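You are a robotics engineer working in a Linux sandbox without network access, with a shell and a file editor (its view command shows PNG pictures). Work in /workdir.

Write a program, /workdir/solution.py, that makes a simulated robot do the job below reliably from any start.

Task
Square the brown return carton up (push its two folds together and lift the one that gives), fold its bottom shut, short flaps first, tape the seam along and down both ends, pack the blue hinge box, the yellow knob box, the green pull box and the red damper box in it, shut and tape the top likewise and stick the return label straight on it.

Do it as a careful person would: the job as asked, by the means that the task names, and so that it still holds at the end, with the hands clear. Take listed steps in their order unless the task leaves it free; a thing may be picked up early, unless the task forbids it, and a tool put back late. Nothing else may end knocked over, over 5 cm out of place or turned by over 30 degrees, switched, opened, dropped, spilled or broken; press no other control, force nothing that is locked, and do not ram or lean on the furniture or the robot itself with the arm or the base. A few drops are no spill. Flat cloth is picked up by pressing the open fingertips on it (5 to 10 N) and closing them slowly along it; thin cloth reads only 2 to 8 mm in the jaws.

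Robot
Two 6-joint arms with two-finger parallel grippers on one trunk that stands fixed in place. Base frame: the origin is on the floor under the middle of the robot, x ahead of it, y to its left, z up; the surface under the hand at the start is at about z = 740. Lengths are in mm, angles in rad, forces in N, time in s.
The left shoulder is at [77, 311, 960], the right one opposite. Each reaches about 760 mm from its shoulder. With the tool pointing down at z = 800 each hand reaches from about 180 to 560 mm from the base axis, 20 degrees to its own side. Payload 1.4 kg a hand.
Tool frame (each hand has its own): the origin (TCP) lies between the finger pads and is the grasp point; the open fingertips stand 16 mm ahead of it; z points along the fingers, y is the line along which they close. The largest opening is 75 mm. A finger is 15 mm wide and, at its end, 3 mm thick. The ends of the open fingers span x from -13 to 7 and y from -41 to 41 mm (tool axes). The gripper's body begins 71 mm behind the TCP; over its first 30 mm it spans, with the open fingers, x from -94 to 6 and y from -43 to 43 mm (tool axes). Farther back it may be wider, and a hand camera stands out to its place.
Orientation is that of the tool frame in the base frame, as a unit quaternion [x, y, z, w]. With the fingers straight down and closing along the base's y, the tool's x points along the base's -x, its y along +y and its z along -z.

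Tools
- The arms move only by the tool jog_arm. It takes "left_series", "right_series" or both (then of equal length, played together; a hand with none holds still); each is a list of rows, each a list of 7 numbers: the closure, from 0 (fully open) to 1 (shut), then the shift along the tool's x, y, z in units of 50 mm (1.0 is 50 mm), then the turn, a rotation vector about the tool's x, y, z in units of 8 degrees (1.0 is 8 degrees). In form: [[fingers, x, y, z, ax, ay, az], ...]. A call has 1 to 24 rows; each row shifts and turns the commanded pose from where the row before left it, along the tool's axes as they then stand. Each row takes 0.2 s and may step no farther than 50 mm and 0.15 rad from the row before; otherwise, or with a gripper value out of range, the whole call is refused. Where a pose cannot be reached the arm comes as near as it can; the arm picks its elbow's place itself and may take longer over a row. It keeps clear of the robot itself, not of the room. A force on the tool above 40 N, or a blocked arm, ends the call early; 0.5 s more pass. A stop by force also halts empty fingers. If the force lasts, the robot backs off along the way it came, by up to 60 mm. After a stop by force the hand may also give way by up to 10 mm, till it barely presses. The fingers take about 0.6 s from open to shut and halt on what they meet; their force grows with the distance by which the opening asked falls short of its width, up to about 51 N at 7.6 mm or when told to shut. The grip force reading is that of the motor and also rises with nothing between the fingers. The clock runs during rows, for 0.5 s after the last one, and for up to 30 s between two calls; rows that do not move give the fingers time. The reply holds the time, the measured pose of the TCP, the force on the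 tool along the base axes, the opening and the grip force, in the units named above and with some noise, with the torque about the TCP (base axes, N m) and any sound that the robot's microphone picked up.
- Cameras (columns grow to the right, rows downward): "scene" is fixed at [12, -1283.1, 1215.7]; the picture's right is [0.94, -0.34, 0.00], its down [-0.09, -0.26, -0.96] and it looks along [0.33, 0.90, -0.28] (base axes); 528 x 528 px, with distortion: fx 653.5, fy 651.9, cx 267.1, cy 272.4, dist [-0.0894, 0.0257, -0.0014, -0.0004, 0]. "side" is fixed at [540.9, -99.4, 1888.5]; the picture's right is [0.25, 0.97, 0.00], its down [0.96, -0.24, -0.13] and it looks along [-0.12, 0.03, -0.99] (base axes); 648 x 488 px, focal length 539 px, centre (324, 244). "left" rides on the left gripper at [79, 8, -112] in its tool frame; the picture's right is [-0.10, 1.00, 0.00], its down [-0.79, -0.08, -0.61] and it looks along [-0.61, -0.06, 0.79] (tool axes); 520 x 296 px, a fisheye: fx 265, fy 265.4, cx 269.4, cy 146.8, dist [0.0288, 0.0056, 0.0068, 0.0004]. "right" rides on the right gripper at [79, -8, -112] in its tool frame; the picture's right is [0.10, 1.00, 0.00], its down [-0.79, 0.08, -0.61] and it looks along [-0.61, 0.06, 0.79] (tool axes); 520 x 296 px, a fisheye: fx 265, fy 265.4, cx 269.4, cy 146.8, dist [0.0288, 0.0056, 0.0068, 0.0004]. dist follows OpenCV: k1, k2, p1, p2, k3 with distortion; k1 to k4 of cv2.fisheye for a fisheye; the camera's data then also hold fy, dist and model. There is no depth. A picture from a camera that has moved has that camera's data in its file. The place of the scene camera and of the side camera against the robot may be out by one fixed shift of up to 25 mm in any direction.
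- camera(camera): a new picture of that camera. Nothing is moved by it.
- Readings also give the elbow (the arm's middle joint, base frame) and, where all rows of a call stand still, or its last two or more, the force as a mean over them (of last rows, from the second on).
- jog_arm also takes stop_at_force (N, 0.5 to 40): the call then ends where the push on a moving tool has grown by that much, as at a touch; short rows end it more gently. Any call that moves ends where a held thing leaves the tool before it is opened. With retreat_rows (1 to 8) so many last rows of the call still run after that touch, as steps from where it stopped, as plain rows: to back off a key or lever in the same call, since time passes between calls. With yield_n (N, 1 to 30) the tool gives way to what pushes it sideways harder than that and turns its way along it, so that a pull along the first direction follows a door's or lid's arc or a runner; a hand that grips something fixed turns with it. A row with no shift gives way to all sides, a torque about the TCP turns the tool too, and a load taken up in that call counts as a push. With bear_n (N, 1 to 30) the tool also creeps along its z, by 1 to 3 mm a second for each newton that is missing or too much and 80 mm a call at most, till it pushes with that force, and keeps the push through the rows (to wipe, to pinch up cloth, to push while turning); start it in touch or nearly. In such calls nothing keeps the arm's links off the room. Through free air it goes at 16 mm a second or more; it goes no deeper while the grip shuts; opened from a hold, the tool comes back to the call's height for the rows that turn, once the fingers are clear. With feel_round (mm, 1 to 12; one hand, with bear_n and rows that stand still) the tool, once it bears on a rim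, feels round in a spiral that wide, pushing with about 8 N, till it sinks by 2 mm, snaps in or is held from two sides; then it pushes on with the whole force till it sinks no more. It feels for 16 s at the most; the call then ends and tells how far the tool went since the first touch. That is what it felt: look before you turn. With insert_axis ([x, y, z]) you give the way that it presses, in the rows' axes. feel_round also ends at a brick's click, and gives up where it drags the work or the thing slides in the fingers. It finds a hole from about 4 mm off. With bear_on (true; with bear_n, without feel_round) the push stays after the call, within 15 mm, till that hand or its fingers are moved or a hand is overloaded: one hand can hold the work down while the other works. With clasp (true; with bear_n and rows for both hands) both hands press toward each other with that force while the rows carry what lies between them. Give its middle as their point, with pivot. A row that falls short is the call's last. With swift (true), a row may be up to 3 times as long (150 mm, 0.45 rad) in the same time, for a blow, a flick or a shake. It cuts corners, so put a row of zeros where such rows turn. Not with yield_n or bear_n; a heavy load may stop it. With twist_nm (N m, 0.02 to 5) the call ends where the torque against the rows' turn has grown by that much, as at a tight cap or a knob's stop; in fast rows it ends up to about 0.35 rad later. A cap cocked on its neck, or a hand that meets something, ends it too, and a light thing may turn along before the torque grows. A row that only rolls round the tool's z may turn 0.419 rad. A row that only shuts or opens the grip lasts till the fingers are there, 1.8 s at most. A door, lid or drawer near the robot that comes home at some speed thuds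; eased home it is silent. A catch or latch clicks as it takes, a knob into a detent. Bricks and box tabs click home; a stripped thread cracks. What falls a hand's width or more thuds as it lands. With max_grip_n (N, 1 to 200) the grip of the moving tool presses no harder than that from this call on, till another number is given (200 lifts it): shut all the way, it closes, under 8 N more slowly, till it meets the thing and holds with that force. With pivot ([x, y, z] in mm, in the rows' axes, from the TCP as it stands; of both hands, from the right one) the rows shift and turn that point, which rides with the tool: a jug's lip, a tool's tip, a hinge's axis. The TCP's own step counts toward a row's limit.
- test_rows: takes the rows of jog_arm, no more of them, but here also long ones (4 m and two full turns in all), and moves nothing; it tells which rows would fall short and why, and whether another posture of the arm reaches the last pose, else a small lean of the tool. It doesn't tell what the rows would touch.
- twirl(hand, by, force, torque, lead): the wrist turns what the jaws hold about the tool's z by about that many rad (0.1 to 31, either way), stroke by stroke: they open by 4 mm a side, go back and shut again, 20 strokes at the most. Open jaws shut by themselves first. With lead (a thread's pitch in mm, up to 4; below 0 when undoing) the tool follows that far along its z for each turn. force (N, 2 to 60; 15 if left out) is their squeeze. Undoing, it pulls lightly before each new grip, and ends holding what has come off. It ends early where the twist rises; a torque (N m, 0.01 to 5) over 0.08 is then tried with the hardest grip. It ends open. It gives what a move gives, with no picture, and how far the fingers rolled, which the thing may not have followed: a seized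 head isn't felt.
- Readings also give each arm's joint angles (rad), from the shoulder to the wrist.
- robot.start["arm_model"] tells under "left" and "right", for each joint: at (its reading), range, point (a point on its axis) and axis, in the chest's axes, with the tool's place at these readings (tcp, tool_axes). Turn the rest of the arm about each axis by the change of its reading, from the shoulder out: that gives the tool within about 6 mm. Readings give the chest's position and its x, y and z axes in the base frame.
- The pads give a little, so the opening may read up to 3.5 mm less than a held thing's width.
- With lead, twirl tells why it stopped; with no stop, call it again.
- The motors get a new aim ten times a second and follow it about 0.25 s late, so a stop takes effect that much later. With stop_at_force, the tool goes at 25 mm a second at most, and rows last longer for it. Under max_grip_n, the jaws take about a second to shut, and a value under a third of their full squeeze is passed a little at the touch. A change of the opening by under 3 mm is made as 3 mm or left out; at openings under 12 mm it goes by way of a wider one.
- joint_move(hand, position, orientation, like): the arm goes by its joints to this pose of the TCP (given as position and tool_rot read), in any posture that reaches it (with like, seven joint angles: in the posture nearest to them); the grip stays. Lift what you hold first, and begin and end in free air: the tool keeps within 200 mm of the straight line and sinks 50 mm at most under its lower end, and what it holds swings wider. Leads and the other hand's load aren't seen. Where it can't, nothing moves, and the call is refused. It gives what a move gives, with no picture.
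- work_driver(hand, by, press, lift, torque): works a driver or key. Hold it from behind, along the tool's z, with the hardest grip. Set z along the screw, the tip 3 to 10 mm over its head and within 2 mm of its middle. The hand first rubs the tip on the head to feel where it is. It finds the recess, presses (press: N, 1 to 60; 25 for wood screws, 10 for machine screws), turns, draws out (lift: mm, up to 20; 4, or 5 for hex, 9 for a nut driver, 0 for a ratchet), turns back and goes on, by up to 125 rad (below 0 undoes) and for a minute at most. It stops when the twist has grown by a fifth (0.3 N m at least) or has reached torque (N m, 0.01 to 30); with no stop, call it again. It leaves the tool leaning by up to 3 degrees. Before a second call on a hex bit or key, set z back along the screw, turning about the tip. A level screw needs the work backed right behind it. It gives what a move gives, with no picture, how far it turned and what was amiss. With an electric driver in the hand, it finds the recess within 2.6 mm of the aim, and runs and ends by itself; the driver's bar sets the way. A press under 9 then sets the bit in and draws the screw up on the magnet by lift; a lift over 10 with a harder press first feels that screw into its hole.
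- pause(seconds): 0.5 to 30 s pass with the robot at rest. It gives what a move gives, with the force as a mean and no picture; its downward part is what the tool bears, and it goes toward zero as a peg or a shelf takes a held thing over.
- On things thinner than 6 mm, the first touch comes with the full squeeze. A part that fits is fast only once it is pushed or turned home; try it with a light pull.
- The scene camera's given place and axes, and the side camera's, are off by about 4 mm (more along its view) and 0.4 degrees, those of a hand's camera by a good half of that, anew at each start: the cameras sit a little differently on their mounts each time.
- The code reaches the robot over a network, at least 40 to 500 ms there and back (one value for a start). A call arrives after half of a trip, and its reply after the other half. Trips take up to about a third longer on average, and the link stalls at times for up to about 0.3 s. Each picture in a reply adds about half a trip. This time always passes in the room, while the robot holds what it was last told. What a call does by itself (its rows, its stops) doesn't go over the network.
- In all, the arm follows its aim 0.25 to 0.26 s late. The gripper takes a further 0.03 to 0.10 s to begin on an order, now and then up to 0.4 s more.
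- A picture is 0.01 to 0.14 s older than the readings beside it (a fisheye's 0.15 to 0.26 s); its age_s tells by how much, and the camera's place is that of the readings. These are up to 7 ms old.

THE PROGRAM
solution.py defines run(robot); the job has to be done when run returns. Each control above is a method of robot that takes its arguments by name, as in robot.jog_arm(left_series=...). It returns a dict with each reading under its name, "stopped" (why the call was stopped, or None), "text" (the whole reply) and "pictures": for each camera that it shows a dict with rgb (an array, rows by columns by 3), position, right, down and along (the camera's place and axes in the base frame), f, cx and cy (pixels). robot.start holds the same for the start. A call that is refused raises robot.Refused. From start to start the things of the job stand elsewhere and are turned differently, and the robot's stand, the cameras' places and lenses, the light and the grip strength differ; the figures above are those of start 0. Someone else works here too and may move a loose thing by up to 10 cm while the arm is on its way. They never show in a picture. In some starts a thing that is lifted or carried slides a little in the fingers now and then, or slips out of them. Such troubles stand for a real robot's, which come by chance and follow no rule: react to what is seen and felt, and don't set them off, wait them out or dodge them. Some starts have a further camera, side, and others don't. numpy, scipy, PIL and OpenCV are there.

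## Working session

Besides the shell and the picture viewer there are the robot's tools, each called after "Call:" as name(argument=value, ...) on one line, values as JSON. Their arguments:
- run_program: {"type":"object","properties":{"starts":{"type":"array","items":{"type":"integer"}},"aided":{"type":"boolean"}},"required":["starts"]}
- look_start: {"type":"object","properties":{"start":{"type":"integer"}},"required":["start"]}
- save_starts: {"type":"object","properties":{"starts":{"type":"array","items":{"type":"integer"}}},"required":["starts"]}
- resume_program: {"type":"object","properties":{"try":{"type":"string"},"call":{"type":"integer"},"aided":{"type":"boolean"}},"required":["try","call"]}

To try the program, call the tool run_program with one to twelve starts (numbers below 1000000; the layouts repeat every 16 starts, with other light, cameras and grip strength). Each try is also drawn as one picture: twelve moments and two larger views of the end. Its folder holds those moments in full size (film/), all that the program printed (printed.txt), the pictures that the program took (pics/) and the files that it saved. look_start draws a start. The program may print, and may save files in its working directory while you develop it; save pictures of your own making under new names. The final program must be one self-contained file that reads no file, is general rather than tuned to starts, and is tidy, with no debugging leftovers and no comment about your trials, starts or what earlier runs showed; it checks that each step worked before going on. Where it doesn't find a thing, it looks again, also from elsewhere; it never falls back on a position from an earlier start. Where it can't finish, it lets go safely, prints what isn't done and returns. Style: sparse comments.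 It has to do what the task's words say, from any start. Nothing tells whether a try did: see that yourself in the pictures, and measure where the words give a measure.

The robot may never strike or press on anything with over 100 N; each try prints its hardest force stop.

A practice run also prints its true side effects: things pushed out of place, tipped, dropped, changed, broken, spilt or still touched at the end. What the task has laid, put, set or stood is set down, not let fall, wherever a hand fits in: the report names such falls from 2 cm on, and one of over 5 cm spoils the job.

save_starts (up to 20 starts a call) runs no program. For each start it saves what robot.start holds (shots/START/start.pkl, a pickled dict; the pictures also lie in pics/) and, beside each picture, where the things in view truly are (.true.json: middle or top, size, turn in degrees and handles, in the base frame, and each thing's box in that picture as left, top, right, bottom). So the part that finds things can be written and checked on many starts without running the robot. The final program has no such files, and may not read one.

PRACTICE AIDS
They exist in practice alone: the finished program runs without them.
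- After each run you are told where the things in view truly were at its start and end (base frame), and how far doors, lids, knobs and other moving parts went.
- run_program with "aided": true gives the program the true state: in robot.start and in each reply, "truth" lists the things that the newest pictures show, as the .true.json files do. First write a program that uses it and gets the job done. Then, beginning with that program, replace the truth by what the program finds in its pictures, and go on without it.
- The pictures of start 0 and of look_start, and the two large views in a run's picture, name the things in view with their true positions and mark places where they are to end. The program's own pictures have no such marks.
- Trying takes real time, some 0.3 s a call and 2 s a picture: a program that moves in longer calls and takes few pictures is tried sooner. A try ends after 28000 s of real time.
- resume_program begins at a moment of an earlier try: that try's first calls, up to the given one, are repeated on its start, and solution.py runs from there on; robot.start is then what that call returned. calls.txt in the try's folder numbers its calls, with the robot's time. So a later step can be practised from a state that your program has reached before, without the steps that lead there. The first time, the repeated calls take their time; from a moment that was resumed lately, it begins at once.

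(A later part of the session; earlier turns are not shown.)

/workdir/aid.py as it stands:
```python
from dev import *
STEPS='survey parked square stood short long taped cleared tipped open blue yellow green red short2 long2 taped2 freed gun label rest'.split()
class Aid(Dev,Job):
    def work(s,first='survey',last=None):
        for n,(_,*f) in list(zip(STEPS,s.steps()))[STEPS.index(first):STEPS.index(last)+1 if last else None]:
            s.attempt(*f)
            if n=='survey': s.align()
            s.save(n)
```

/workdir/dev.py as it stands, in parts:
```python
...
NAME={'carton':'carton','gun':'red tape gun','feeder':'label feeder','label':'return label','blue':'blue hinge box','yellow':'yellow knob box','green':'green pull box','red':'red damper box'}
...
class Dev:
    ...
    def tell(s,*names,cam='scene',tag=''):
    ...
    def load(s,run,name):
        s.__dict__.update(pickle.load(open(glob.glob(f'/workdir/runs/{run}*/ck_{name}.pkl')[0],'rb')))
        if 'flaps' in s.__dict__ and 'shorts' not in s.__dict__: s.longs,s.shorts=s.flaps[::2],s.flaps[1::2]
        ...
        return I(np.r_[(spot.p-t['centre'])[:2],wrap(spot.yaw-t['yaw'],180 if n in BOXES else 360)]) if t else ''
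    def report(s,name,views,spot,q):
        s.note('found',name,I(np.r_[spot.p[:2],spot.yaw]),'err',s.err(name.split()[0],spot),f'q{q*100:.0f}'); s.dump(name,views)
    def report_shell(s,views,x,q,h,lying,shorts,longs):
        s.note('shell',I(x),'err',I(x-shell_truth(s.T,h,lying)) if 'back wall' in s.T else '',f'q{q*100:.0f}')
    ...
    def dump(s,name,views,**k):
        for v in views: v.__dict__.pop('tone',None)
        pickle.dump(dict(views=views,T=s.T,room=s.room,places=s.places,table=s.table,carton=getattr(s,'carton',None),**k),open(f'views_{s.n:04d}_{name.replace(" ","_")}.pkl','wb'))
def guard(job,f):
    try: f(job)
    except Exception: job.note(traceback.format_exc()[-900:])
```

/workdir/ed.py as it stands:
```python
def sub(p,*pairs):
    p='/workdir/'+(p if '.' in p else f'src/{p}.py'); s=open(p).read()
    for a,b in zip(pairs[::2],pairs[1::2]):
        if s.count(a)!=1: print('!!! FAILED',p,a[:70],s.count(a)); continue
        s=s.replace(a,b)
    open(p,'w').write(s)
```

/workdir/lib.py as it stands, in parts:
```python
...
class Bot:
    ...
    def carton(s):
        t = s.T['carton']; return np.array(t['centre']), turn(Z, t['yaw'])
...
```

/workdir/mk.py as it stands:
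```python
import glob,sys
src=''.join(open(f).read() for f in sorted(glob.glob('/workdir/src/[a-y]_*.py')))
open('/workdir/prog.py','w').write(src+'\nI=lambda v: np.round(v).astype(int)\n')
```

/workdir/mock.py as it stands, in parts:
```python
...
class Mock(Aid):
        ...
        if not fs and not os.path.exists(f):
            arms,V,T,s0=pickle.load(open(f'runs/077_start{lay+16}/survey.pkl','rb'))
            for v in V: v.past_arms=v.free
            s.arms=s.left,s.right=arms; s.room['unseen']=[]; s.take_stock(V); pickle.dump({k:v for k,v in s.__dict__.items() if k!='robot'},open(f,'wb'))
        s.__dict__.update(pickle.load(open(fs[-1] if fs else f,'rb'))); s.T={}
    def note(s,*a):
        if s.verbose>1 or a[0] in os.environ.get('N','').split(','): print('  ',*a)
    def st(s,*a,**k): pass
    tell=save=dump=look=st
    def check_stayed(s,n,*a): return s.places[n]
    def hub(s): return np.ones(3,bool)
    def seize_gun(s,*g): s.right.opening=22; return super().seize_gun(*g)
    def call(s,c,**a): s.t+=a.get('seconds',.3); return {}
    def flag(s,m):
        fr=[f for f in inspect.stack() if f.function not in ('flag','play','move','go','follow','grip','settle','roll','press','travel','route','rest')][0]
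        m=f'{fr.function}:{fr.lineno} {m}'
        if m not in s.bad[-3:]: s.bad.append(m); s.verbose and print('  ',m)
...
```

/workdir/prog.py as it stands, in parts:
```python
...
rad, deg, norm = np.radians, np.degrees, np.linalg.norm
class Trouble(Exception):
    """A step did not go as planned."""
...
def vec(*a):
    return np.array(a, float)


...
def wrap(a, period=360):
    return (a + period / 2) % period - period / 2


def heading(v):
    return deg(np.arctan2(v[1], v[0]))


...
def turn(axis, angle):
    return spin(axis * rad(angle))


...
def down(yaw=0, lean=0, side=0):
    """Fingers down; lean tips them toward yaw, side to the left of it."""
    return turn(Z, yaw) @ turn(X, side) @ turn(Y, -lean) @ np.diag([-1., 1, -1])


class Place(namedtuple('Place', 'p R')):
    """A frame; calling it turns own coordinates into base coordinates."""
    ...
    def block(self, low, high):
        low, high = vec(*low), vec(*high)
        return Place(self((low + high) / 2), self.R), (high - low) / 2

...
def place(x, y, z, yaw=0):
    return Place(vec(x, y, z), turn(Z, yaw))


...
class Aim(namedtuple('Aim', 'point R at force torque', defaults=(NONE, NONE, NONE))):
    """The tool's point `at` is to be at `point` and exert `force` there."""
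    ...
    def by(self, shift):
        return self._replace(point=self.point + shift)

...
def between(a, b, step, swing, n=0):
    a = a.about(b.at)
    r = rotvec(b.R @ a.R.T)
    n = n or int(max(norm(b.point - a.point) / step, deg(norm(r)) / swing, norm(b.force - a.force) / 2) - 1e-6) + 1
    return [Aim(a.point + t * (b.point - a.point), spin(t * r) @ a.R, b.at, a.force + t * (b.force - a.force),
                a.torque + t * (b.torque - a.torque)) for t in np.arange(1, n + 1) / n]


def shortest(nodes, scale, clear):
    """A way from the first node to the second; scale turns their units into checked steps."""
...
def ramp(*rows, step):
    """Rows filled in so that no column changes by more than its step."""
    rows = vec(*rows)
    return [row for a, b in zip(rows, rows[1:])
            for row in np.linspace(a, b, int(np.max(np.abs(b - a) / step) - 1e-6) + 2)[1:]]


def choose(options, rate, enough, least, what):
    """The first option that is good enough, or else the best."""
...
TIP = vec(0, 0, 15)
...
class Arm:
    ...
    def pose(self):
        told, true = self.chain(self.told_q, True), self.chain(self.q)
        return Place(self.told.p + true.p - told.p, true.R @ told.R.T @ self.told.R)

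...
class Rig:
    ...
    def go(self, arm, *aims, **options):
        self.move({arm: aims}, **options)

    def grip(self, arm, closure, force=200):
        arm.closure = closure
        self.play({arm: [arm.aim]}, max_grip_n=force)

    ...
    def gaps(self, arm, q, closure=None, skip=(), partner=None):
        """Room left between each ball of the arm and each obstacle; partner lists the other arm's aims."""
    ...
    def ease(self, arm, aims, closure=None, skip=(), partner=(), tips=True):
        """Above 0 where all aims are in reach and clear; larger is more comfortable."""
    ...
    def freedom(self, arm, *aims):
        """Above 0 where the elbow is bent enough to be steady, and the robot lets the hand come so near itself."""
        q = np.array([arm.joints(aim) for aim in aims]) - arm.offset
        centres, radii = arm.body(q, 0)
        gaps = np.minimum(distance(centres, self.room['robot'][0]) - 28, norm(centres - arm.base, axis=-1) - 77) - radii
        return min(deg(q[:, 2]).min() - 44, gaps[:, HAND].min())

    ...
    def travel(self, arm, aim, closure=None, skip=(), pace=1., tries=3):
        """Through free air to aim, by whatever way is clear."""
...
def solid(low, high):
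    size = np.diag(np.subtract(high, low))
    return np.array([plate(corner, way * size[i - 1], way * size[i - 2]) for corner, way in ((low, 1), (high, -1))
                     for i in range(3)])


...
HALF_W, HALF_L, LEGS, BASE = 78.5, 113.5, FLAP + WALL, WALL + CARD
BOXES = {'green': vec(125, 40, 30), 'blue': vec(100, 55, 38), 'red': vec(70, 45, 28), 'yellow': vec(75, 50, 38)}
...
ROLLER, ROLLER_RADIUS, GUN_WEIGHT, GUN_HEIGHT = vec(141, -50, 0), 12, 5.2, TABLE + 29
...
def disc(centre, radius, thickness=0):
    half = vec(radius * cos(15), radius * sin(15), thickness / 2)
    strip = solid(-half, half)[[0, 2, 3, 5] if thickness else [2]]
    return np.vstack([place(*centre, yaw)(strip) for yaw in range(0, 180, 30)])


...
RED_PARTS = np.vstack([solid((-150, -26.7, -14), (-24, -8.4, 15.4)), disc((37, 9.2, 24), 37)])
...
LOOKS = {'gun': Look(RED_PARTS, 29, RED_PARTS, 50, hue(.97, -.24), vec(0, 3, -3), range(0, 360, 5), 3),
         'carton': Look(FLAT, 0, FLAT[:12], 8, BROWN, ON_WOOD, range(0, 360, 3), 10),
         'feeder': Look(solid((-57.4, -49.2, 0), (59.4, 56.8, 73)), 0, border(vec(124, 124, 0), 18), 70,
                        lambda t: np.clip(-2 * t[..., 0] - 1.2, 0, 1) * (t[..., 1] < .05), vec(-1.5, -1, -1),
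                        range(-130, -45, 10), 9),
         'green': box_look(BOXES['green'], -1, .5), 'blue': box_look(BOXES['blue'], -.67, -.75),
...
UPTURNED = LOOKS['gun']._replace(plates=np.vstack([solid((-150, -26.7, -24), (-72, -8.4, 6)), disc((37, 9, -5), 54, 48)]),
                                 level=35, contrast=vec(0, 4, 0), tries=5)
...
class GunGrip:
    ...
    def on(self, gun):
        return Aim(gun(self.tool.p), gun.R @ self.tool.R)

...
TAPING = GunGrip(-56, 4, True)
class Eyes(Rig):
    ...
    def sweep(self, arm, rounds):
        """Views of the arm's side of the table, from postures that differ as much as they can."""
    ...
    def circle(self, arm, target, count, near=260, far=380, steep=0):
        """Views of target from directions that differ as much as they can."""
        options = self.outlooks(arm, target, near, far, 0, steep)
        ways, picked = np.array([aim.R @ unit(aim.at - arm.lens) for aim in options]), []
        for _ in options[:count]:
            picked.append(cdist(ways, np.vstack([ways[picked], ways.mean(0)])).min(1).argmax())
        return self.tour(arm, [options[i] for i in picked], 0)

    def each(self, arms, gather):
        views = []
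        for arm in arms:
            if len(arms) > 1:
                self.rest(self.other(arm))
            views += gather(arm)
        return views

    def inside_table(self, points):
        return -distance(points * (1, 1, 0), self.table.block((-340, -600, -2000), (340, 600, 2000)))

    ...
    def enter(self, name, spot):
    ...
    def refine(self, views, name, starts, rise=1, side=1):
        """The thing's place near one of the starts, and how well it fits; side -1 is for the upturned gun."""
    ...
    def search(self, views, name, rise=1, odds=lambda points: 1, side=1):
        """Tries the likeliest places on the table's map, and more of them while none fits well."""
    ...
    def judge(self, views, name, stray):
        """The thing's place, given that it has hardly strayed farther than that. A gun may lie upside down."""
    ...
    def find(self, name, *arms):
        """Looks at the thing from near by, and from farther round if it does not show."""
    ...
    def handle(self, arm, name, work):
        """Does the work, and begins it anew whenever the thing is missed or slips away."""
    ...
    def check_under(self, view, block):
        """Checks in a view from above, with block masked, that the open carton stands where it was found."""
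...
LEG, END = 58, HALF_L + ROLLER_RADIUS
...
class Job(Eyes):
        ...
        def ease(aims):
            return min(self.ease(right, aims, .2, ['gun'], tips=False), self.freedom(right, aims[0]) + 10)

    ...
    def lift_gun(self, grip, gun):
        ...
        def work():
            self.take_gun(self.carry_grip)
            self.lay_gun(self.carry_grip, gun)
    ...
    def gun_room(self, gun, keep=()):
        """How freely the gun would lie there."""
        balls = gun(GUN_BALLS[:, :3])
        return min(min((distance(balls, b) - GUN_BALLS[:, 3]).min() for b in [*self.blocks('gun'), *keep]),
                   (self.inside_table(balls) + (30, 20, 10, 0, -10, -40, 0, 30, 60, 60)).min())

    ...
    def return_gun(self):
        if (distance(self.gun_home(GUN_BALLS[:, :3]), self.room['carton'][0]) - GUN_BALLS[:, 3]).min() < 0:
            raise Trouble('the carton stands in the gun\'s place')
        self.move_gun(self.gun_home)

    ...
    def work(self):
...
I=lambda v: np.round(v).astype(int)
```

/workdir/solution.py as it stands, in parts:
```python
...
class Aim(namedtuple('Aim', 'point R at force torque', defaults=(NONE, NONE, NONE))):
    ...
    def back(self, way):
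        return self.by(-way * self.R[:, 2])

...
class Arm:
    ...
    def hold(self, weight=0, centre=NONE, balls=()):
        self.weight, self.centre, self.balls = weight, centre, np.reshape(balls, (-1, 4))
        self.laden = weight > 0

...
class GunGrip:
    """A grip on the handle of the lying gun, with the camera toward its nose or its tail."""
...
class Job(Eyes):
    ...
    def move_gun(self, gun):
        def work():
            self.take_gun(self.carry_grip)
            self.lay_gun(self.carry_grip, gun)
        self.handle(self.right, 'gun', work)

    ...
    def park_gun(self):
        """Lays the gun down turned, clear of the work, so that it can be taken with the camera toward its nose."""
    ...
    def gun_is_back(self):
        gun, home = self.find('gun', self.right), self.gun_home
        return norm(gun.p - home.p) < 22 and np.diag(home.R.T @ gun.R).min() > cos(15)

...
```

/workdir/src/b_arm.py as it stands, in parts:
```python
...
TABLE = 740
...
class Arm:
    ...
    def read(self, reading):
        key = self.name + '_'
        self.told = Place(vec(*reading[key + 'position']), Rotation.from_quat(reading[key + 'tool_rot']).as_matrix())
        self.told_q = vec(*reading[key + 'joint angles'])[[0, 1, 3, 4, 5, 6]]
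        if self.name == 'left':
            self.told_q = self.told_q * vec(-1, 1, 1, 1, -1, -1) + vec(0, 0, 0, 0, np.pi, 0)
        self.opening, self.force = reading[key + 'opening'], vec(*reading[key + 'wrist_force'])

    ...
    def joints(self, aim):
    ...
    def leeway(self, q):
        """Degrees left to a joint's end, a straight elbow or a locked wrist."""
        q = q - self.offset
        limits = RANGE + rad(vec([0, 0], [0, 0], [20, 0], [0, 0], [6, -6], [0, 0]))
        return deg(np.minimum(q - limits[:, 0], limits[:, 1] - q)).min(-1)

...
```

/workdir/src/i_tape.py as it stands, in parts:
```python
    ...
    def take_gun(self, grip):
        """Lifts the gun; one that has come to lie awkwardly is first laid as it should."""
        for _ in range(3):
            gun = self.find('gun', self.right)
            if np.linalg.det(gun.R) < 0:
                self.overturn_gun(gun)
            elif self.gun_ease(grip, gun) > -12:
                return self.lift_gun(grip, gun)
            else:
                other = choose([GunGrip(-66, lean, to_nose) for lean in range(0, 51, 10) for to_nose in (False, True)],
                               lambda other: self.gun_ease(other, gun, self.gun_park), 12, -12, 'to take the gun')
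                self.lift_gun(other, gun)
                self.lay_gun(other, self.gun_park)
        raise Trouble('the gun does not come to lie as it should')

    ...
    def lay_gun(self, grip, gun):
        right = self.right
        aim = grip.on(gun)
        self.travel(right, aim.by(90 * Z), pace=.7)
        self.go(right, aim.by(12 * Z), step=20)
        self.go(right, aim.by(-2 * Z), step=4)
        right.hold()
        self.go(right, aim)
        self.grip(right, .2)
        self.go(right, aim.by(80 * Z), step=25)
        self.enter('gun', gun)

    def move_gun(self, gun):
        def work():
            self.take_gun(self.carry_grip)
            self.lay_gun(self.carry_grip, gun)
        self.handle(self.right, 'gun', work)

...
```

```bash
cd /workdir && cat > t56.py <<'EOF'
import sys,glob,pickle,re
sys.path.insert(0,'/workdir')
from dev import *
from multiprocessing import Pool
def one(f):
    d=pickle.load(open(f,'rb')); n=int(re.search(r'views_(\d+)',f)[1]); name=f.split('_')[-1][:-4]
    rims=[g for g in sorted(glob.glob(os.path.dirname(f)+'/views_*_rim.pkl')) if int(re.search(r'views_(\d+)',g)[1])<n]
    x0=pickle.load(open(rims[-1],'rb'))['x']; v=d['views'][0]; hand,held=d['hand'],d['held']
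    half=BOXES[name]/2+(14,3,3); out=[]
    for off in ((0,0,0),(15,0,0),(-15,0,0),(0,0,7),(-37,-3,9),(0,35,0),(0,-35,0),(0,80,0),(0,-80,0),(70,0,0)):
        s=Job.__new__(Job); b=x0+np.r_[off,[0]*5]; s.carton=place(b[0],b[1],TABLE,b[2]); s.shear,s.longs,s.shorts=b[3],b[4::2],b[5::2]
        log=[]; s.note=lambda *a:log.append(a)
        try: s.check_under(v,Place(hand(held.p),hand.R@held.R).block(-half,half)); out.append((0,log[0][1:]))
        except Trouble: out.append((1,log[0][1:]))
    return f[5:17],name,out
if __name__=='__main__':
    fs=sorted(glob.glob('runs/13[36]_*/views_*slide_*.pkl'))
    R=Pool(2).map(one,fs)
    print(len(R),np.array([[o[0] for o in r[2]] for r in R]).mean(0)*100)
    for r in R:
        if r[2][0][0]: print(r[0],r[1],r[2][0])
EOF
sleep 3; OMP_NUM_THREADS=1 timeout 500 python3 t56.py
```

```text
92 [  2.2 100.  100.  100.   98.9  97.8 100.  100.  100.  100. ]
133_start111 blue (1, (array([ 3, 29,  0]), np.float64(0.55)))
136_start133 blue (1, (array([ 3, 26,  0]), np.float64(0.47)))
```

```bash
cd /workdir && python3 - <<'EOF'
from ed import sub
sub('g_eyes','(8, 20, 4)','(8, 32, 4)')
sub('i_tape','''        self.go(right, aim.by(90 * Z), step=12)
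        return hub
''','''        self.go(right, aim.by(rise * Z), step=12)
        return hub
''','def lift_gun(self, grip, gun):','def lift_gun(self, grip, gun, rise=CARRY):',
'def take_gun(self, grip):','def take_gun(self, grip, rise=CARRY):','return self.lift_gun(grip, gun)','return self.lift_gun(grip, gun, rise)',
'hub = self.take_gun(TAPING)','hub = self.take_gun(TAPING, 90)',
'''    def lay_gun(self, grip, gun):
        right = self.right
        aim = grip.on(gun)
        self.travel(right, aim.by(90 * Z), pace=.7)
''','''    def carry_gun(self, aim):
        """Keeps the gun level and low over the table, where there is such a way to over aim."""
        right, start = self.right, self.right.aim
        if abs(start.point[2] - aim.point[2] - CARRY) < 5:
            for rise in (CARRY, 75, 105):
                way = [start, *between(start.by((rise - CARRY) * Z), aim.by(rise * Z), 20, 5), aim.by(CARRY * Z)]
                if self.ease(right, way, skip=['table']) > min(self.ease(right, [way[0], way[-1]], skip=['table']) - 3, 12):
                    self.note('carry', rise)
                    return self.go(right, start.by((rise - CARRY) * Z), *way[1:-1], step=25)
            self.go(right, start.by((90 - CARRY) * Z), step=12)
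        self.note('carry', 'high')
        self.travel(right, aim.by(90 * Z), pace=.7)

    def lay_gun(self, grip, gun):
        right = self.right
        aim = grip.on(gun)
        self.carry_gun(aim)
''')
sub('h_job','LEG, END = 58, HALF_L + ROLLER_RADIUS','LEG, END, CARRY = 58, HALF_L + ROLLER_RADIUS, 45')
EOF
python3 mk.py; sed -i 's/tell=save=dump=look=st/tell=save=dump=look=check_under=st/' mock.py; N=carry,park ./mm parked parked $(seq 0 15) | paste -s | sed 's/layout/\nlayout/g'
```

```text
layout 0	 park [320. -400. 769.] -80.0	 carry 105	
layout 1	 park [360. -400. 769.] -80.0	 carry high	
layout 2	 park [400. -400. 769.] -80.0	 carry 105	
layout 3	 park [350. -360. 769.] -70.0	 carry high	
layout 4	 park [290. -380. 769.] -100.0	 carry high	
layout 5	 park [300. -260. 769.] -80.0	 carry 105	
layout 6	 park [340. -380. 769.] -80.0	 carry high	
layout 7	 park [330. -400. 769.] -80.0	 carry high	
layout 8	 park [320. -400. 769.] -80.0	 carry high	
layout 9	 park [310. -380. 769.] -100.0	 carry high	
layout 10	 park [290. -420. 769.] -80.0	 carry high	
layout 11	 park [330. -380. 769.] -70.0	 carry high	
layout 12	 park [350. -400. 769.] -80.0	 carry high	
layout 13	 park [330. -400. 769.] -80.0	 carry 105	
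layout 14	 park [350. -400. 769.] -80.0	 carry 105	
layout 15	 park [330. -400. 769.] -80.0	 carry high
```

```bash
cd /workdir && cat > t57.py <<'EOF'
from mock import *
class M(Mock):
    def carry_gun(s,aim):
        right,start=s.right,s.right.aim
        names=[k for k,b in s.room.items() if k not in ('table',) for _ in b]+['shoulder','other']
        print('  home',I(s.gun_home.p[:2]),round(s.gun_home.yaw),'park',I(s.gun_park.p[:2]),round(s.gun_park.yaw),'feeder',I(s.places['feeder'].p[:2]),'table',I(s.table.p[:2]),round(s.table.yaw),end=' ')
        for rise in (45,75,105):
            way=[start,*between(start.by((rise-CARRY)*Z),aim.by(rise*Z),20,5),aim.by(CARRY*Z)]
            q=np.array([right.joints(a) for a in way]); g=s.gaps(right,q,None,['table'],())
            i,b,k=np.unravel_index(g.argmin(),g.shape)
            print(f'| {rise}: lee {right.leeway(q).min():.0f} {names[k]} {g.min():.0f} ball {b} at {i}/{len(way)} ends {s.ease(right,[way[0],way[-1]],skip=["table"]):.0f}',end=' ')
        print(); return super().carry_gun(aim)
for lay in range(16):
    m=M(lay); m.verbose=0; print(lay,end=''); m.work('parked','parked')
EOF
OMP_NUM_THREADS=1 python3 t57.py | sed 's/  */ /g'
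```

```text
0 home [ 458 -317] -12 park [ 320 -400] -80 feeder [ 486 -533] table [584 -92] 0 | 45: lee 34 feeder -34 ball 42 at 8/16 ends 24 | 75: lee 34 feeder -4 ball 42 at 6/16 ends 24 | 105: lee 34 feeder 24 ball 39 at 15/16 ends 24 
1 home [ 569 -191] 3 park [ 360 -400] -80 feeder [ 597 -380] table [644 68] 0 | 45: lee 35 feeder -35 ball 39 at 11/19 ends 40 | 75: lee 32 feeder -22 ball 39 at 11/19 ends 40 | 105: lee 26 feeder 5 ball 39 at 11/19 ends 40 
2 home [ 644 -167] 14 park [ 400 -400] -80 feeder [ 726 -371] table [684 68] 0 | 45: lee 30 feeder -34 ball 42 at 8/21 ends 42 | 75: lee 30 feeder -4 ball 42 at 7/21 ends 42 | 105: lee 29 feeder 24 ball 39 at 7/21 ends 42 
3 home [ 514 -154] 10 park [ 350 -360] -70 feeder [ 592 -302] table [632 116] 0 | 45: lee 39 feeder -48 ball 39 at 7/19 ends 47 | 75: lee 39 feeder -28 ball 39 at 7/19 ends 47 | 105: lee 39 feeder 2 ball 39 at 7/19 ends 47 
4 home [ 471 -121] 9 park [ 290 -380] -100 feeder [ 447 -319] table [532 108] 0 | 45: lee 25 feeder -59 ball 39 at 10/24 ends 25 | 75: lee 25 feeder -29 ball 39 at 11/24 ends 25 | 105: lee 25 feeder 1 ball 39 at 13/24 ends 25 
5 home [ 521 -201] 4 park [ 300 -260] -80 feeder [ 437 -398] table [596 60] 0 | 45: lee 16 feeder -34 ball 42 at 11/19 ends 16 | 75: lee 16 feeder -4 ball 42 at 13/19 ends 16 | 105: lee 16 feeder 16 ball 39 at 18/19 ends 16 
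6 home [ 542 -108] 20 park [ 340 -380] -80 feeder [ 493 -338] table [640 112] 0 | 45: lee 40 feeder -59 ball 39 at 12/22 ends 15 | 75: lee 37 feeder -29 ball 39 at 11/22 ends 15 | 105: lee 31 feeder 1 ball 39 at 14/22 ends 15 
7 home [ 489 -256] 6 park [ 330 -400] -80 feeder [ 519 -420] table [524 16] 1 | 45: lee 42 feeder -59 ball 39 at 9/20 ends 20 | 75: lee 42 feeder -29 ball 39 at 9/20 ends 20 | 105: lee 39 feeder 1 ball 39 at 10/20 ends 20 
8 home [ 417 -285] -2 park [ 320 -400] -80 feeder [ 499 -447] table [500 12] 0 | 45: lee 34 feeder -44 ball 39 at 8/18 ends 24 | 75: lee 34 feeder -26 ball 39 at 8/18 ends 24 | 105: lee 34 feeder 2 ball 39 at 8/18 ends 24 
9 home [ 534 -112] 13 park [ 310 -380] -100 feeder [ 468 -327] table [584 116] 1 | 45: lee 21 feeder -59 ball 39 at 14/25 ends 27 | 75: lee 21 feeder -29 ball 39 at 12/25 ends 27 | 105: lee 21 feeder 1 ball 39 at 11/25 ends 27 
10 home [ 458 -330] 0 park [ 290 -420] -80 feeder [ 475 -486] table [532 -48] 0 | 45: lee 31 feeder -37 ball 39 at 12/19 ends 19 | 75: lee 31 feeder -23 ball 39 at 12/19 ends 19 | 105: lee 31 feeder 4 ball 39 at 12/19 ends 19 
11 home [ 391 -161] 8 park [ 330 -380] -70 feeder [ 516 -334] table [472 108] 1 | 45: lee 36 feeder -42 ball 39 at 10/18 ends 42 | 75: lee 36 feeder -26 ball 39 at 10/18 ends 42 | 105: lee 36 feeder 3 ball 39 at 10/18 ends 42 
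12 home [ 532 -207] 24 park [ 350 -400] -80 feeder [ 560 -405] table [632 64] 0 | 45: lee 42 feeder -57 ball 39 at 13/23 ends 27 | 75: lee 42 feeder -29 ball 39 at 13/23 ends 27 | 105: lee 39 feeder 1 ball 39 at 13/23 ends 27 
13 home [ 488 -267] -4 park [ 330 -400] -80 feeder [ 559 -426] table [580 12] 0 | 45: lee 40 feeder -34 ball 42 at 4/18 ends 20 | 75: lee 40 feeder -10 ball 39 at 10/18 ends 20 | 105: lee 40 feeder 12 ball 39 at 10/18 ends 20 
14 home [ 507 -262] 4 park [ 350 -400] -80 feeder [ 698 -431] table [628 20] 1 | 45: lee 43 feeder -9 ball 42 at 4/19 ends 40 | 75: lee 43 feeder -2 ball 42 at 4/19 ends 40 | 105: lee 42 feeder 27 ball 42 at 4/19 ends 40 
15 home [ 458 -208] 10 park [ 330 -400] -80 feeder [ 536 -357] table [580 60] 0 | 45: lee 36 feeder -59 ball 39 at 8/20 ends 47 | 75: lee 36 feeder -29 ball 39 at 8/20 ends 47 | 105: lee 36 feeder 1 ball 39 at 8/20 ends 47 
```

```bash
cd /workdir && python3 - <<'EOF'
from ed import sub
import re
s=open('src/i_tape.py').read()
a=s.index('    def carry_gun(self, aim):'); b=s.index('        self.go(right, aim.by(12 * Z), step=20)')
s=s[:a]+'''    def carry_gun(self, grip, gun):
        """Carries the lifted gun level and low over the table toward its new place, if there is such a way."""
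        right, old = self.right, self.places['gun']
        ends = vec((*old.p[:2], old.yaw), (*gun.p[:2], old.yaw + wrap(gun.yaw - old.yaw)))

        def aims(poses):
            return [grip.on(place(x, y, GUN_HEIGHT + CARRY, yaw)) for x, y, yaw in poses]

        def room(poses):
            q = np.array([right.joints(aim) for aim in aims(poses)])
            return np.min([2 * right.leeway(q), self.gaps(right, q, skip=['table']).min((1, 2)), self.inside_table(poses) - 30], 0)

        need = min(12, *room(ends)) - 3
        nodes = np.vstack([ends, ends.mean(0) + self.random.uniform(-1, 1, (300, 3)) * (np.ptp(ends, axis=0) / 2 + (120, 80, 20))])
        path = shortest(nodes[room(nodes) > need], vec(.1, .1, .35), lambda poses: room(poses) > need)
        self.note('carry', path)
        if path is None:
            self.go(right, grip.on(old).by(90 * Z), step=12)
            self.travel(right, grip.on(gun).by(90 * Z), pace=.7)
        else:
            self.go(right, *aims(ramp(*path, step=(22, 22, 5))))

    def lay_gun(self, grip, gun):
        right = self.right
        aim = grip.on(gun)
        if norm(right.aim.point - aim.by(CARRY * Z).point) > 5:
            self.travel(right, aim.by(90 * Z), pace=.7)
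'''+s[b:]
open('src/i_tape.py','w').write(s)
sub('i_tape','''            self.go(right, grip.on(old).by(90 * Z), step=12)
            self.travel(right, grip.on(gun).by(90 * Z), pace=.7)
''','''            self.go(right, grip.on(old).by(90 * Z), step=12)
''','''            self.take_gun(self.carry_grip)
''','''            self.take_gun(self.carry_grip)
            self.carry_gun(self.carry_grip, gun)
''','''                self.lift_gun(other, gun)
''','''                self.lift_gun(other, gun)
                self.carry_gun(other, self.gun_park)
''')
sub('h_job','HALF_L + ROLLER_RADIUS, 45','HALF_L + ROLLER_RADIUS, 50')
EOF
python3 mk.py; time N=carry ./mm parked parked $(seq 0 15) | paste -s | sed 's/layout/\nlayout/g'
```

```text
layout 0	 carry [[458.5 -317.2 -12.3]	 [341.6 -291.6 -61.4]	 [320. -400. -80. ]]	
layout 1	 carry [[568.8 -190.7 2.5]	 [436.9 -182.7 -18.1]	 [400.1 -217.6 -43.4]	 [360. -400. -80. ]]	
layout 2	 carry [[643.9 -167.2 14.5]	 [492.3 -163.7 -10.1]	 [400. -400. -80. ]]	
layout 3	 carry [[514. -154.1 10.2]	 [414.3 -104.9 0.2]	 [362.4 -135.2 -19.9]	 [350. -360. -70. ]]	
layout 4	 carry None	
layout 5	 carry [[520.6 -200.9 4.3]	 [315.1 -143.7 -67.2]	 [300. -260. -80. ]]	
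layout 6	 carry None	
layout 7	 carry [[489.5 -256.4 6. ]	 [326.6 -193.9 -20. ]	 [330. -400. -80. ]]	
layout 8	 carry [[417.3 -285.1 -1.9]	 [378.5 -216.4 -18.8]	 [346.6 -211.7 -47.5]	 [320. -400. -80. ]]	
layout 9	 carry None	
layout 10	 carry [[457.6 -329.6 0. ]	 [437.8 -308. -3.4]	 [305.3 -256.2 -56.2]	 [290. -420. -80. ]]	
layout 11	 carry [[390.9 -161.1 7.5]	 [342. -154.9 -11.4]	 [294.7 -177.7 -52.8]	 [330. -380. -70. ]]	
layout 12	 carry [[531.8 -207.2 23.9]	 [368.3 -186. -16.1]	 [341.3 -243. -34.8]	 [350. -400. -80. ]]	
layout 13	 carry [[487.6 -266.8 -3.9]	 [428. -230. -5.7]	 [358.7 -252.6 -58.4]	 [330. -400. -80. ]]	
layout 14	 carry [[507. -261.8 3.9]	 [450.4 -255.7 -18.1]	 [350. -400. -80. ]]	
layout 15	 carry [[458.4 -208.4 9.8]	 [370.1 -136.9 -42.3]	 [313.7 -218.1 -58.9]	 [330. -400. -80. ]]
real	0m15.190s
user	0m27.860s
sys	0m0.607s
```

```bash
cd /workdir && cat > t57.py <<'EOF'
from mock import *
import time
class M(Mock):
    def carry_gun(s,grip,gun):
        right, old = s.right, s.places['gun']
        ends = vec((*old.p[:2], old.yaw), (*gun.p[:2], old.yaw + wrap(gun.yaw - old.yaw)))
        aims=lambda poses:[grip.on(place(x, y, GUN_HEIGHT + CARRY, yaw)) for x, y, yaw in poses]
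        def room(poses):
            q = np.array([right.joints(aim) for aim in aims(poses)])
            return np.min([2 * right.leeway(q), s.gaps(right, q, skip=['table']).min((1, 2)), s.inside_table(poses) - 30], 0)
        need = min(12, *room(ends)) - 3
        for n,ext in ((300,(120,80,20)),(800,(120,80,20)),(800,(120,120,40)),(2000,(120,120,40))):
          res=[];t=time.time()
          for k in range(3):
            nodes = np.vstack([ends, ends.mean(0) + s.random.uniform(-1, 1, (n, 3)) * (np.ptp(ends, axis=0) / 2 + ext)])
            nodes=nodes[room(nodes) > need]
            path = shortest(nodes, vec(.1, .1, .35), lambda poses: room(poses) > need); res.append(path)
          print(n,ext,len(nodes),round((time.time()-t)/3,1),[None if p is None else I(p[1:-1]).tolist() for p in res])
for lay in (4,6,9):
    m=M(lay); m.verbose=0; print(lay); m.work('parked','parked')
EOF
OMP_NUM_THREADS=1 python3 t57.py | sed 's/  */ /g'
```

```text
4
300 (120, 80, 20) 61 3.1 [None, None, None]
800 (120, 80, 20) 139 4.6 [[[302, -99, -55], [258, -260, -84]], [[326, -68, -42], [269, -147, -66], [265, -277, -79]], [[313, -91, -58], [250, -271, -79]]]
800 (120, 120, 40) 138 4.7 [[[319, -59, -52], [254, -262, -79]], [[303, -79, -45], [310, -106, -66], [257, -276, -87]], None]
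2000 (120, 120, 40) 345 8.0 [[[281, -104, -60], [255, -231, -79]], None, None]
6
300 (120, 80, 20) 58 1.2 [None, None, None]
800 (120, 80, 20) 150 2.7 [None, None, None]
800 (120, 120, 40) 125 1.6 [None, None, None]
2000 (120, 120, 40) 346 3.0 [None, None, None]
9
300 (120, 80, 20) 50 1.6 [None, [[351, -56, -45], [289, -159, -68], [301, -241, -71], [295, -364, -110]], None]
800 (120, 80, 20) 129 5.0 [None, [[303, -82, -45], [291, -342, -104]], None]
800 (120, 120, 40) 121 5.3 [None, None, None]
2000 (120, 120, 40) 291 5.3 [None, None, None]
```

```bash
cd /workdir && sed -n 1,113p src/k_label.py | grep -n "def last_stand" -A28; cat > t58.py <<'EOF'
from mock import *
import time
for d in sorted(glob.glob('runs/13[36]_*')):
    if not os.path.exists(d+'/ck_freed.pkl'): continue
    lay=int(d.split('start')[1])%16
    if d[5:8]=='133' and lay not in (9,10,11,12): continue
    m=Mock(lay); m.__dict__.update(pickle.load(open(d+'/ck_freed.pkl','rb'))); m.T={}; m.verbose=0; print(lay,I(m.carton.p[:2]),end=' ')
    m.note=lambda *a: a[0]=='carry' and print(None if a[1] is None else I(a[1]).tolist(),end=' ')
    t=time.time(); m.return_gun(); print(round(time.time()-t,1),m.bad)
EOF
OMP_NUM_THREADS=1 python3 t58.py | cut -c1-250
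```

```text
22:    def last_stand(self):
23-        """Slides the shut carton to where it is clear of the gun's place and the label can be laid."""
24-        right, label, balls = self.right, self.fed_label(self.places['feeder']), self.gun_home(GUN_BALLS[:, :3])
25-        grips = sorted(product(range(-30, 51, 10), (25, 30, 35, 40)), key=lambda grip: abs(grip[0]) + 2 * grip[1])
26-        self.peel = choose(grips, lambda grip: self.ease(right, self.peeling(label, *grip), .6, ['feeder', 'gun', 'carton'],
27-                                                         tips=False), 10, -5, 'to take the label')
28-
29-        def rate(spot):
30-            block = spot.block((-HALF_W, -HALF_L, 0), (HALF_W, HALF_L, BASE))
31-            return min((distance(balls, block) - GUN_BALLS[:, 3]).min() - 35, distance(label.p, block) - 150,
32-                       self.ease(right, self.laying(self.label_place(spot), self.peel[0]), 1, ['carton', 'gun']))
33-
34-        spots = [place(430, y, TABLE, yaw) for yaw in (0, -10, -20) for y in range(-20, 161, 20)]
35-        spot = choose(spots, rate, 12, -20, 'for the carton')
36-        self.note('last stand', self.peel, I(spot.p), round(spot.yaw))
37-        self.stand_at(spot, BASE)
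38-
39-    def take_label(self):
40-        right = self.right
41-        feeder = self.find('feeder', right)
42-        label = self.find_label(self.views, self.fed_label(feeder))
43-        if label is None:
44-            raise Trouble('there is no label on the feeder')
45-        slant = self.peel[0]
46-        pitch = choose(range(25, 46, 5), lambda pitch: self.ease(right, self.peeling(label, slant, pitch), .6, ['feeder'], tips=False),
47-                       10, -10, 'to take the label')
48-        aims = self.peeling(label, slant, pitch)
49-        self.travel(right, aims[0], .6)
50-        self.check_stayed('feeder', right)
9 [429 103] None 1.5 []
11 [429  79] [[330, -380, -70], [312, -280, -63], [331, -155, -48], [391, -161, 8]] 0.6 []
12 [428  22] [[350, -400, -80], [374, -156, -24], [532, -207, 24]] 1.1 []
13 [429 -19] [[330, -400, -80], [367, -233, -42], [478, -234, -5], [488, -267, -4]] 0.7 []
14 [432 -22] [[350, -400, -80], [452, -274, -20], [507, -262, 4]] 0.2 []
15 [431  39] None 2.6 []
0 [430 -21] [[320, -400, -80], [341, -277, -53], [458, -317, -12]] 0.4 []
1 [429 -17] [[360, -400, -80], [372, -197, -17], [502, -229, 4], [569, -191, 3]] 0.7 []
2 [431 -20] [[400, -400, -80], [486, -220, -4], [644, -167, 14]] 0.5 []
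3 [429  83] [[350, -360, -70], [357, -123, -21], [514, -154, 10]] 0.5 []
4 [429 120] None 1.2 []
5 [430  22] [[300, -260, -80], [306, -140, -57], [521, -201, 4]] 0.4 []
6 [430 120] None 0.6 []
7 [428 -15] [[330, -400, -80], [317, -184, -45], [377, -183, -31], [489, -256, 6]] 2.5 []
8 [432 -20] [[320, -400, -80], [316, -235, -38], [342, -212, -34], [417, -285, -2]] 0.9 []
```

```bash
cd /workdir && python3 - <<'EOF'
from ed import sub
s=open('src/i_tape.py').read()
a=s.index('    def carry_gun(self, grip, gun):'); b=s.index('        self.go(right, aim.by(12 * Z), step=20)')
s=s[:a]+'''    def carry_gun(self, grip, gun):
        """Carries the lifted gun level and as low over the table as it can, and lays it down."""
        right, old = self.right, self.places['gun']
        ends = vec((*old.p[:2], old.yaw), (*gun.p[:2], old.yaw + wrap(gun.yaw - old.yaw)))
        nodes = np.vstack([ends, ends.mean(0) + self.random.uniform(-1, 1, (400, 3)) * (np.ptp(ends, axis=0) / 2 + (120, 80, 20))])

        def aims(poses):
            return [grip.on(place(x, y, GUN_HEIGHT + rise, yaw)) for x, y, yaw in poses]

        def room(poses):
            q = np.array([right.joints(aim) for aim in aims(poses)])
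            return np.min([2 * right.leeway(q), self.gaps(right, q, skip=['table']).min((1, 2)), self.inside_table(poses) - 30], 0)

        for rise in (CARRY, 120):
            need = min(12, *room(ends)) - 3
            path = shortest(nodes[room(nodes) > need], vec(.1, .1, .35), lambda poses: room(poses) > need)
            self.note('carry', rise, path if path is None else I(path).tolist())
            if path is not None:
                self.go(right, *aims(ramp(ends[0], *path, step=(22, 22, 5))), step=25)
                return self.lower_gun(grip, gun)
        self.lay_gun(grip, gun)

    def lay_gun(self, grip, gun):
        self.travel(self.right, grip.on(gun).by(90 * Z), pace=.7)
        self.lower_gun(grip, gun)

    def lower_gun(self, grip, gun):
        right, aim = self.right, grip.on(gun)
'''+s[b:]
open('src/i_tape.py','w').write(s)
sub('i_tape','''            self.carry_gun(self.carry_grip, gun)
            self.lay_gun(self.carry_grip, gun)
''','''            self.carry_gun(self.carry_grip, gun)
''','''                self.carry_gun(other, self.gun_park)
                self.lay_gun(other, self.gun_park)
''','''                self.carry_gun(other, self.gun_park)
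''')
EOF
python3 mk.py; sed -i "s/print(None if a\[1\] is None else I(a\[1\]).tolist(),end=' ')/print(a[1],a[2] and len(a[2]),end=' ')/" t58.py; OMP_NUM_THREADS=1 python3 t58.py | cut -c1-250;  N=carry ./mm parked parked 4 6 9 0 | paste -s | sed 's/layout/\nlayout/g'; grep -n "ramp" src/a_geom.py; python3 -c "
from prog import *
print(ramp(vec(0,0,0),vec(0,0,0),vec(30,0,0),step=(22,22,5)))"
```

```text
9 [429 103] 50 None 120 2 1.9 []
11 [429  79] 50 4 1.0 []
12 [428  22] 50 3 1.6 []
13 [429 -19] 50 4 1.0 []
14 [432 -22] 50 3 0.3 []
15 [431  39] 50 4 2.5 []
0 [430 -21] 50 3 0.3 []
1 [429 -17] 50 4 1.3 []
2 [431 -20] 50 3 1.1 []
3 [429  83] 50 3 0.8 []
4 [429 120] 50 None 120 2 2.5 []
5 [430  22] 50 3 0.3 []
6 [430 120] 50 None 120 2 0.5 []
7 [428 -15] 50 4 2.9 []
8 [432 -20] 50 4 1.4 []

layout 4	 carry 50 None	 carry 120 [[471, -121, 9], [290, -380, -100]]	
layout 6	 carry 50 None	 carry 120 [[542, -108, 20], [340, -380, -80]]	
layout 9	 carry 50 None	 carry 120 [[534, -112, 13], [310, -380, -100]]	
layout 0	 carry 50 [[458, -317, -12], [342, -292, -61], [320, -400, -80]]
156:def ramp(*rows, step):
[array([0., 0., 0.]), array([15.,  0.,  0.]), array([30.,  0.,  0.])]
```

```bash
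cd /workdir && python3 - <<'EOF'
from ed import sub
sub('e_things','''# A thing's shape in its own frame, that frame's height, and how it shows on a map and at its edges.
Look = namedtuple('Look', 'plates z stamp level likeness contrast yaws tries')''','''# A thing's shape in its own frame, that frame's height, how it shows on a map and at its edges, and how it lies.
Look = namedtuple('Look', 'plates z stamp level likeness contrast yaws tries R', defaults=(np.eye(3),))''',
'''                                 level=35, contrast=vec(0, 4, 0), tries=5)
''','''                                 level=35, contrast=vec(0, 4, 0), tries=5, R=np.diag((1, -1, 1)))
ON_EDGE = [UPTURNED._replace(plates=np.vstack([RED_PARTS[:6], disc((37, 9, 0), 54, 48)]), z=z, level=40, yaws=range(0, 360, 10),
                             tries=8, R=turn(Y, pitch) @ turn(X, roll)) for z, pitch, roll in ((49, -21, -90), (45.4, -6.6, 90))]
''')
sub('g_eyes','''    def refine(self, views, name, starts, rise=1, side=1):
        """The thing's place near one of the starts, and how well it fits; side -1 is for the upturned gun."""
        look = LOOKS[name] if side > 0 else UPTURNED
''','''    def refine(self, views, name, starts, rise=1, look=None):
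        """The thing's place near one of the starts, and how well it fits."""
        look = look or LOOKS[name]
''','turn(Z, x[2]) * (1, side, 1))','turn(Z, x[2]) @ look.R)',
'odds=lambda points: 1, side=1):','odds=lambda points: 1, look=None):',
'look, found = LOOKS[name] if side > 0 else UPTURNED, []','look, found = look or LOOKS[name], []',
'look.stamp * (1, side, 1), look.yaws','look.stamp @ look.R.T, look.yaws','starts[:look.tries], rise, side)','starts[:look.tries], rise, look)',
'''            spot, quality = self.search(views, name, odds=odds, side=-1)
            found.append((spot, 1.3 * quality))  # its side plate hides part of the outline
''','''            for look in (UPTURNED, *ON_EDGE):
                spot, quality = self.search(views, name, odds=odds, look=look)
                found.append((spot, 1.3 * quality))  # its side plate hides part of the outline
            self.note('lies', [round(q, 2) for _, q in found])
''','A gun may lie upside down.','A gun may lie upside down or stand on edge.',
'''        for stray, gather in ((220, lambda arm: self.circle(arm, middle, 4 // len(arms))),
                              (300, lambda arm: self.circle(arm, middle, 5, 380, 480)), (900, lambda arm: self.sweep(arm, 1))):
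            self.views = self.each(arms, gather)
            spot, quality = self.judge(self.views, name, stray)
            self.report(name, self.views, spot, quality)
            if quality > .4:
                self.enter(name, spot)
                return spot
        raise Trouble(f'the {name} is not to be seen')
''','''        for stray, gather in ((220, lambda arm: self.circle(arm, middle, 4 // len(arms))),
                              (300, lambda arm: self.circle(arm, middle, 5, 380, 480)), (900, lambda arm: self.sweep(arm, 1))):
            self.views = self.each(arms, gather)
            spot, quality = self.judge(self.views, name, stray) if self.views else (None, 0)
            self.report(name, self.views, spot, quality)
            if quality > .4:
                break
        self.room.pop('unseen', None)
        if quality <= .4:
            raise Trouble(f'the {name} is not to be seen')
        self.enter(name, spot)
        return spot
''','''                    old = self.places[name]
                    self.enter(name, Place(vec(*arm.pose(arm.centre)[:2], old.p[2]), old.R))
''','''                    old, under = self.places[name], arm.pose(arm.centre)[:2]
                    self.enter(name, Place(vec(*under, old.p[2]), old.R))
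                    if name == 'gun':
                        self.room['unseen'] = [place(*under, TABLE).block((-160, -160, 0), (160, 160, 140))]
''')
sub('i_tape','''    def lift_gun(self, grip, gun, rise=CARRY):''','''    def tip_gun(self, gun):
        """Tips the gun that stands on edge over with the fingertips, onto its side plate if there is room."""
        right, roll = self.right, gun(37, 9, 0)

        def fallen(way):
            ahead = -way * gun.R[:, 2]
            R = turn(np.cross(Z, ahead), 90) @ gun.R
            return Place(gun.p * (1, 1, 0) + ahead * (gun.p[2] - TABLE + 26) + GUN_HEIGHT * Z, R)

        def stroke(way, swing, lean):
            start = Aim(roll + 32 * Z + 52 * way * gun.R[:, 2], down(heading(roll - right.base) + swing, lean), TIP)
            end = start.by(-105 * way * gun.R[:, 2])
            return [start.by(85 * Z), start, end, end.by(85 * Z)]

        def rate(option):
            aims = stroke(*option)
            return min(self.gun_room(fallen(option[0])) + 25, self.ease(right, aims, 1, ['gun']), self.freedom(right, *aims) + 10,
                       self.ease(right, aims[:2], 1, tips=False) + 10)

        option = choose(product((1, -1), (0, -40, 40), (0, 15, 30, 45)), rate, 5, -25, 'to tip the gun')
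        aims = stroke(*option)
        self.note('tip', option, rate(option))
        self.travel(right, aims[0], 1)
        self.go(right, *aims[1:], step=10)
        self.enter('gun', fallen(option[0]))

    def lift_gun(self, grip, gun, rise=CARRY):''','''        for _ in range(3):
            gun = self.find('gun', self.right)
            if np.linalg.det(gun.R) < 0:
''','''        for _ in range(5):
            gun = self.find('gun', self.right)
            if gun.R[2, 2] < .5:
                self.tip_gun(gun)
            elif np.linalg.det(gun.R) < 0:
''','''        self.handle(self.right, 'gun', lambda: 'gun' in self.room or self.lay_gun(TAPING, self.gun_park))
''','''        self.handle(self.right, 'gun', self.lay_gun_aside)
''','''    def tape(self, height):''','''    def lay_gun_aside(self):
        if 'gun' in self.room:
            self.take_gun(TAPING, 90)
        self.lay_gun(TAPING, self.gun_park)

    def tape(self, height):''')
EOF
python3 mk.py; python3 - <<'EOF'
from prog import *
np.set_printoptions(precision=3,suppress=True)
for l in ON_EDGE: print(l.R[2], np.linalg.det(l.R))
print(solid((0,0,0),(1,1,1)).shape)
EOF
sed -n 52,60p src/a_geom.py; grep -n CHECKPOINT runs/136_start128/log.txt | head -3; grep -n "CHECKPOINT survey" runs/136_start1{25,30,31}/log.txt; cat runs/138*/solution.py | head -30
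```

```text
[ 0.358 -0.934  0.   ] 1.0000000000000002
[0.115 0.993 0.   ] 0.9999999999999999
(6, 3, 3)


def spin(v):
    return Rotation.from_rotvec(v).as_matrix()


def turn(axis, angle):
    return spin(axis * rad(angle))

2:[113 211s] CHECKPOINT survey
7:[142 259s] CHECKPOINT parked
48:[321 646s] CHECKPOINT square
runs/136_start125/log.txt:2:[113 172s] CHECKPOINT survey
runs/136_start130/log.txt:2:[114 183s] CHECKPOINT survey
runs/136_start131/log.txt:2:[114 189s] CHECKPOINT survey
import pickle
def run(robot):
    out = [robot.start]
    robot.pause(seconds=.5)
    for c in ('scene', 'right', 'left'):
        out.append(robot.camera(camera=c))
    pickle.dump(out, open('probe.pkl', 'wb'))
```

```bash
cd /workdir && python3 - <<'EOF'
s=open('dev.py').read()
s=s.replace("    def report(s,name,views,spot,q):\n","    def report(s,name,views,spot,q):\n        if spot is None: return s.note('no views')\n")
s=s.replace("f'q{q*100:.0f}'); s.dump(name,views)","f'q{q*100:.0f}',*(['up',I(spot.R[2]*100),'tilt',s.T.get(NAME['gun'],{}).get('tilt')] if name=='gun' else [])); s.dump(name,views)")
open('dev.py','w').write(s)
EOF
cat > stub_edge.py <<'EOF'
import sys; sys.path.insert(0,'/workdir')
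from aid import *
def main(b):
    b.load(RUN,'survey'); b.park_gun(); b.tell('red tape gun')
    right=b.right; grip=GunGrip(-60,0,False); rng=np.random.default_rng(SEED)
    for k in range(N):
        look=ON_EDGE[k%2]
        b.take_gun(grip,90)
        def aim_of(o):
            R=turn(Z,o[2])@look.R; R=turn(np.cross(Z,-R[:,2]),(10,20)[k%2])@R
            return Place(vec(o[0],o[1],TABLE+look.z+(14,24)[k%2]),R)
        def rate(o):
            g=aim_of(o); a=grip.on(g)
            w,bl=right.weight,right.balls; right.balls=bl[:0]
            e=b.ease(right,[a,a.by(80*Z),a.back(60)],.2); right.balls=bl
            return min(e+12,b.gun_room(g)-10,b.freedom(right,a)+10)
        opts=rng.uniform((300,-450,-180),(560,-50,180),(3000,3))
        o=choose(opts,rate,12,-10,'drop'); g=aim_of(o); a=grip.on(g)
        b.note('EDGE',k%2,I(o),rate(o))
        b.travel(right,a.by(80*Z),pace=.7); b.go(right,a,step=10); right.hold(); b.grip(right,0); b.go(right,a.back(60).by(10*Z),a.back(60).by(130*Z),step=15)
        b.enter('gun',place(*(g.p[:2]+rng.uniform(-50,50,2)),GUN_HEIGHT,-80)); b.room['unseen']=[place(*g.p[:2],TABLE).block((-160,-160,0),(160,160,140))]
        b.tell('red tape gun')
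        try: b.move_gun(b.gun_park)
        except Trouble as e: b.note('FAILED',e); break
        b.tell('red tape gun')
    b.move_gun(b.gun_home); b.note('back',b.gun_is_back())
RUN,SEED,N='136_start128',0,4
def run(robot): guard(Aid(robot),main)
EOF
cp stub_edge.py solution.py
```

```text
(no output)
```

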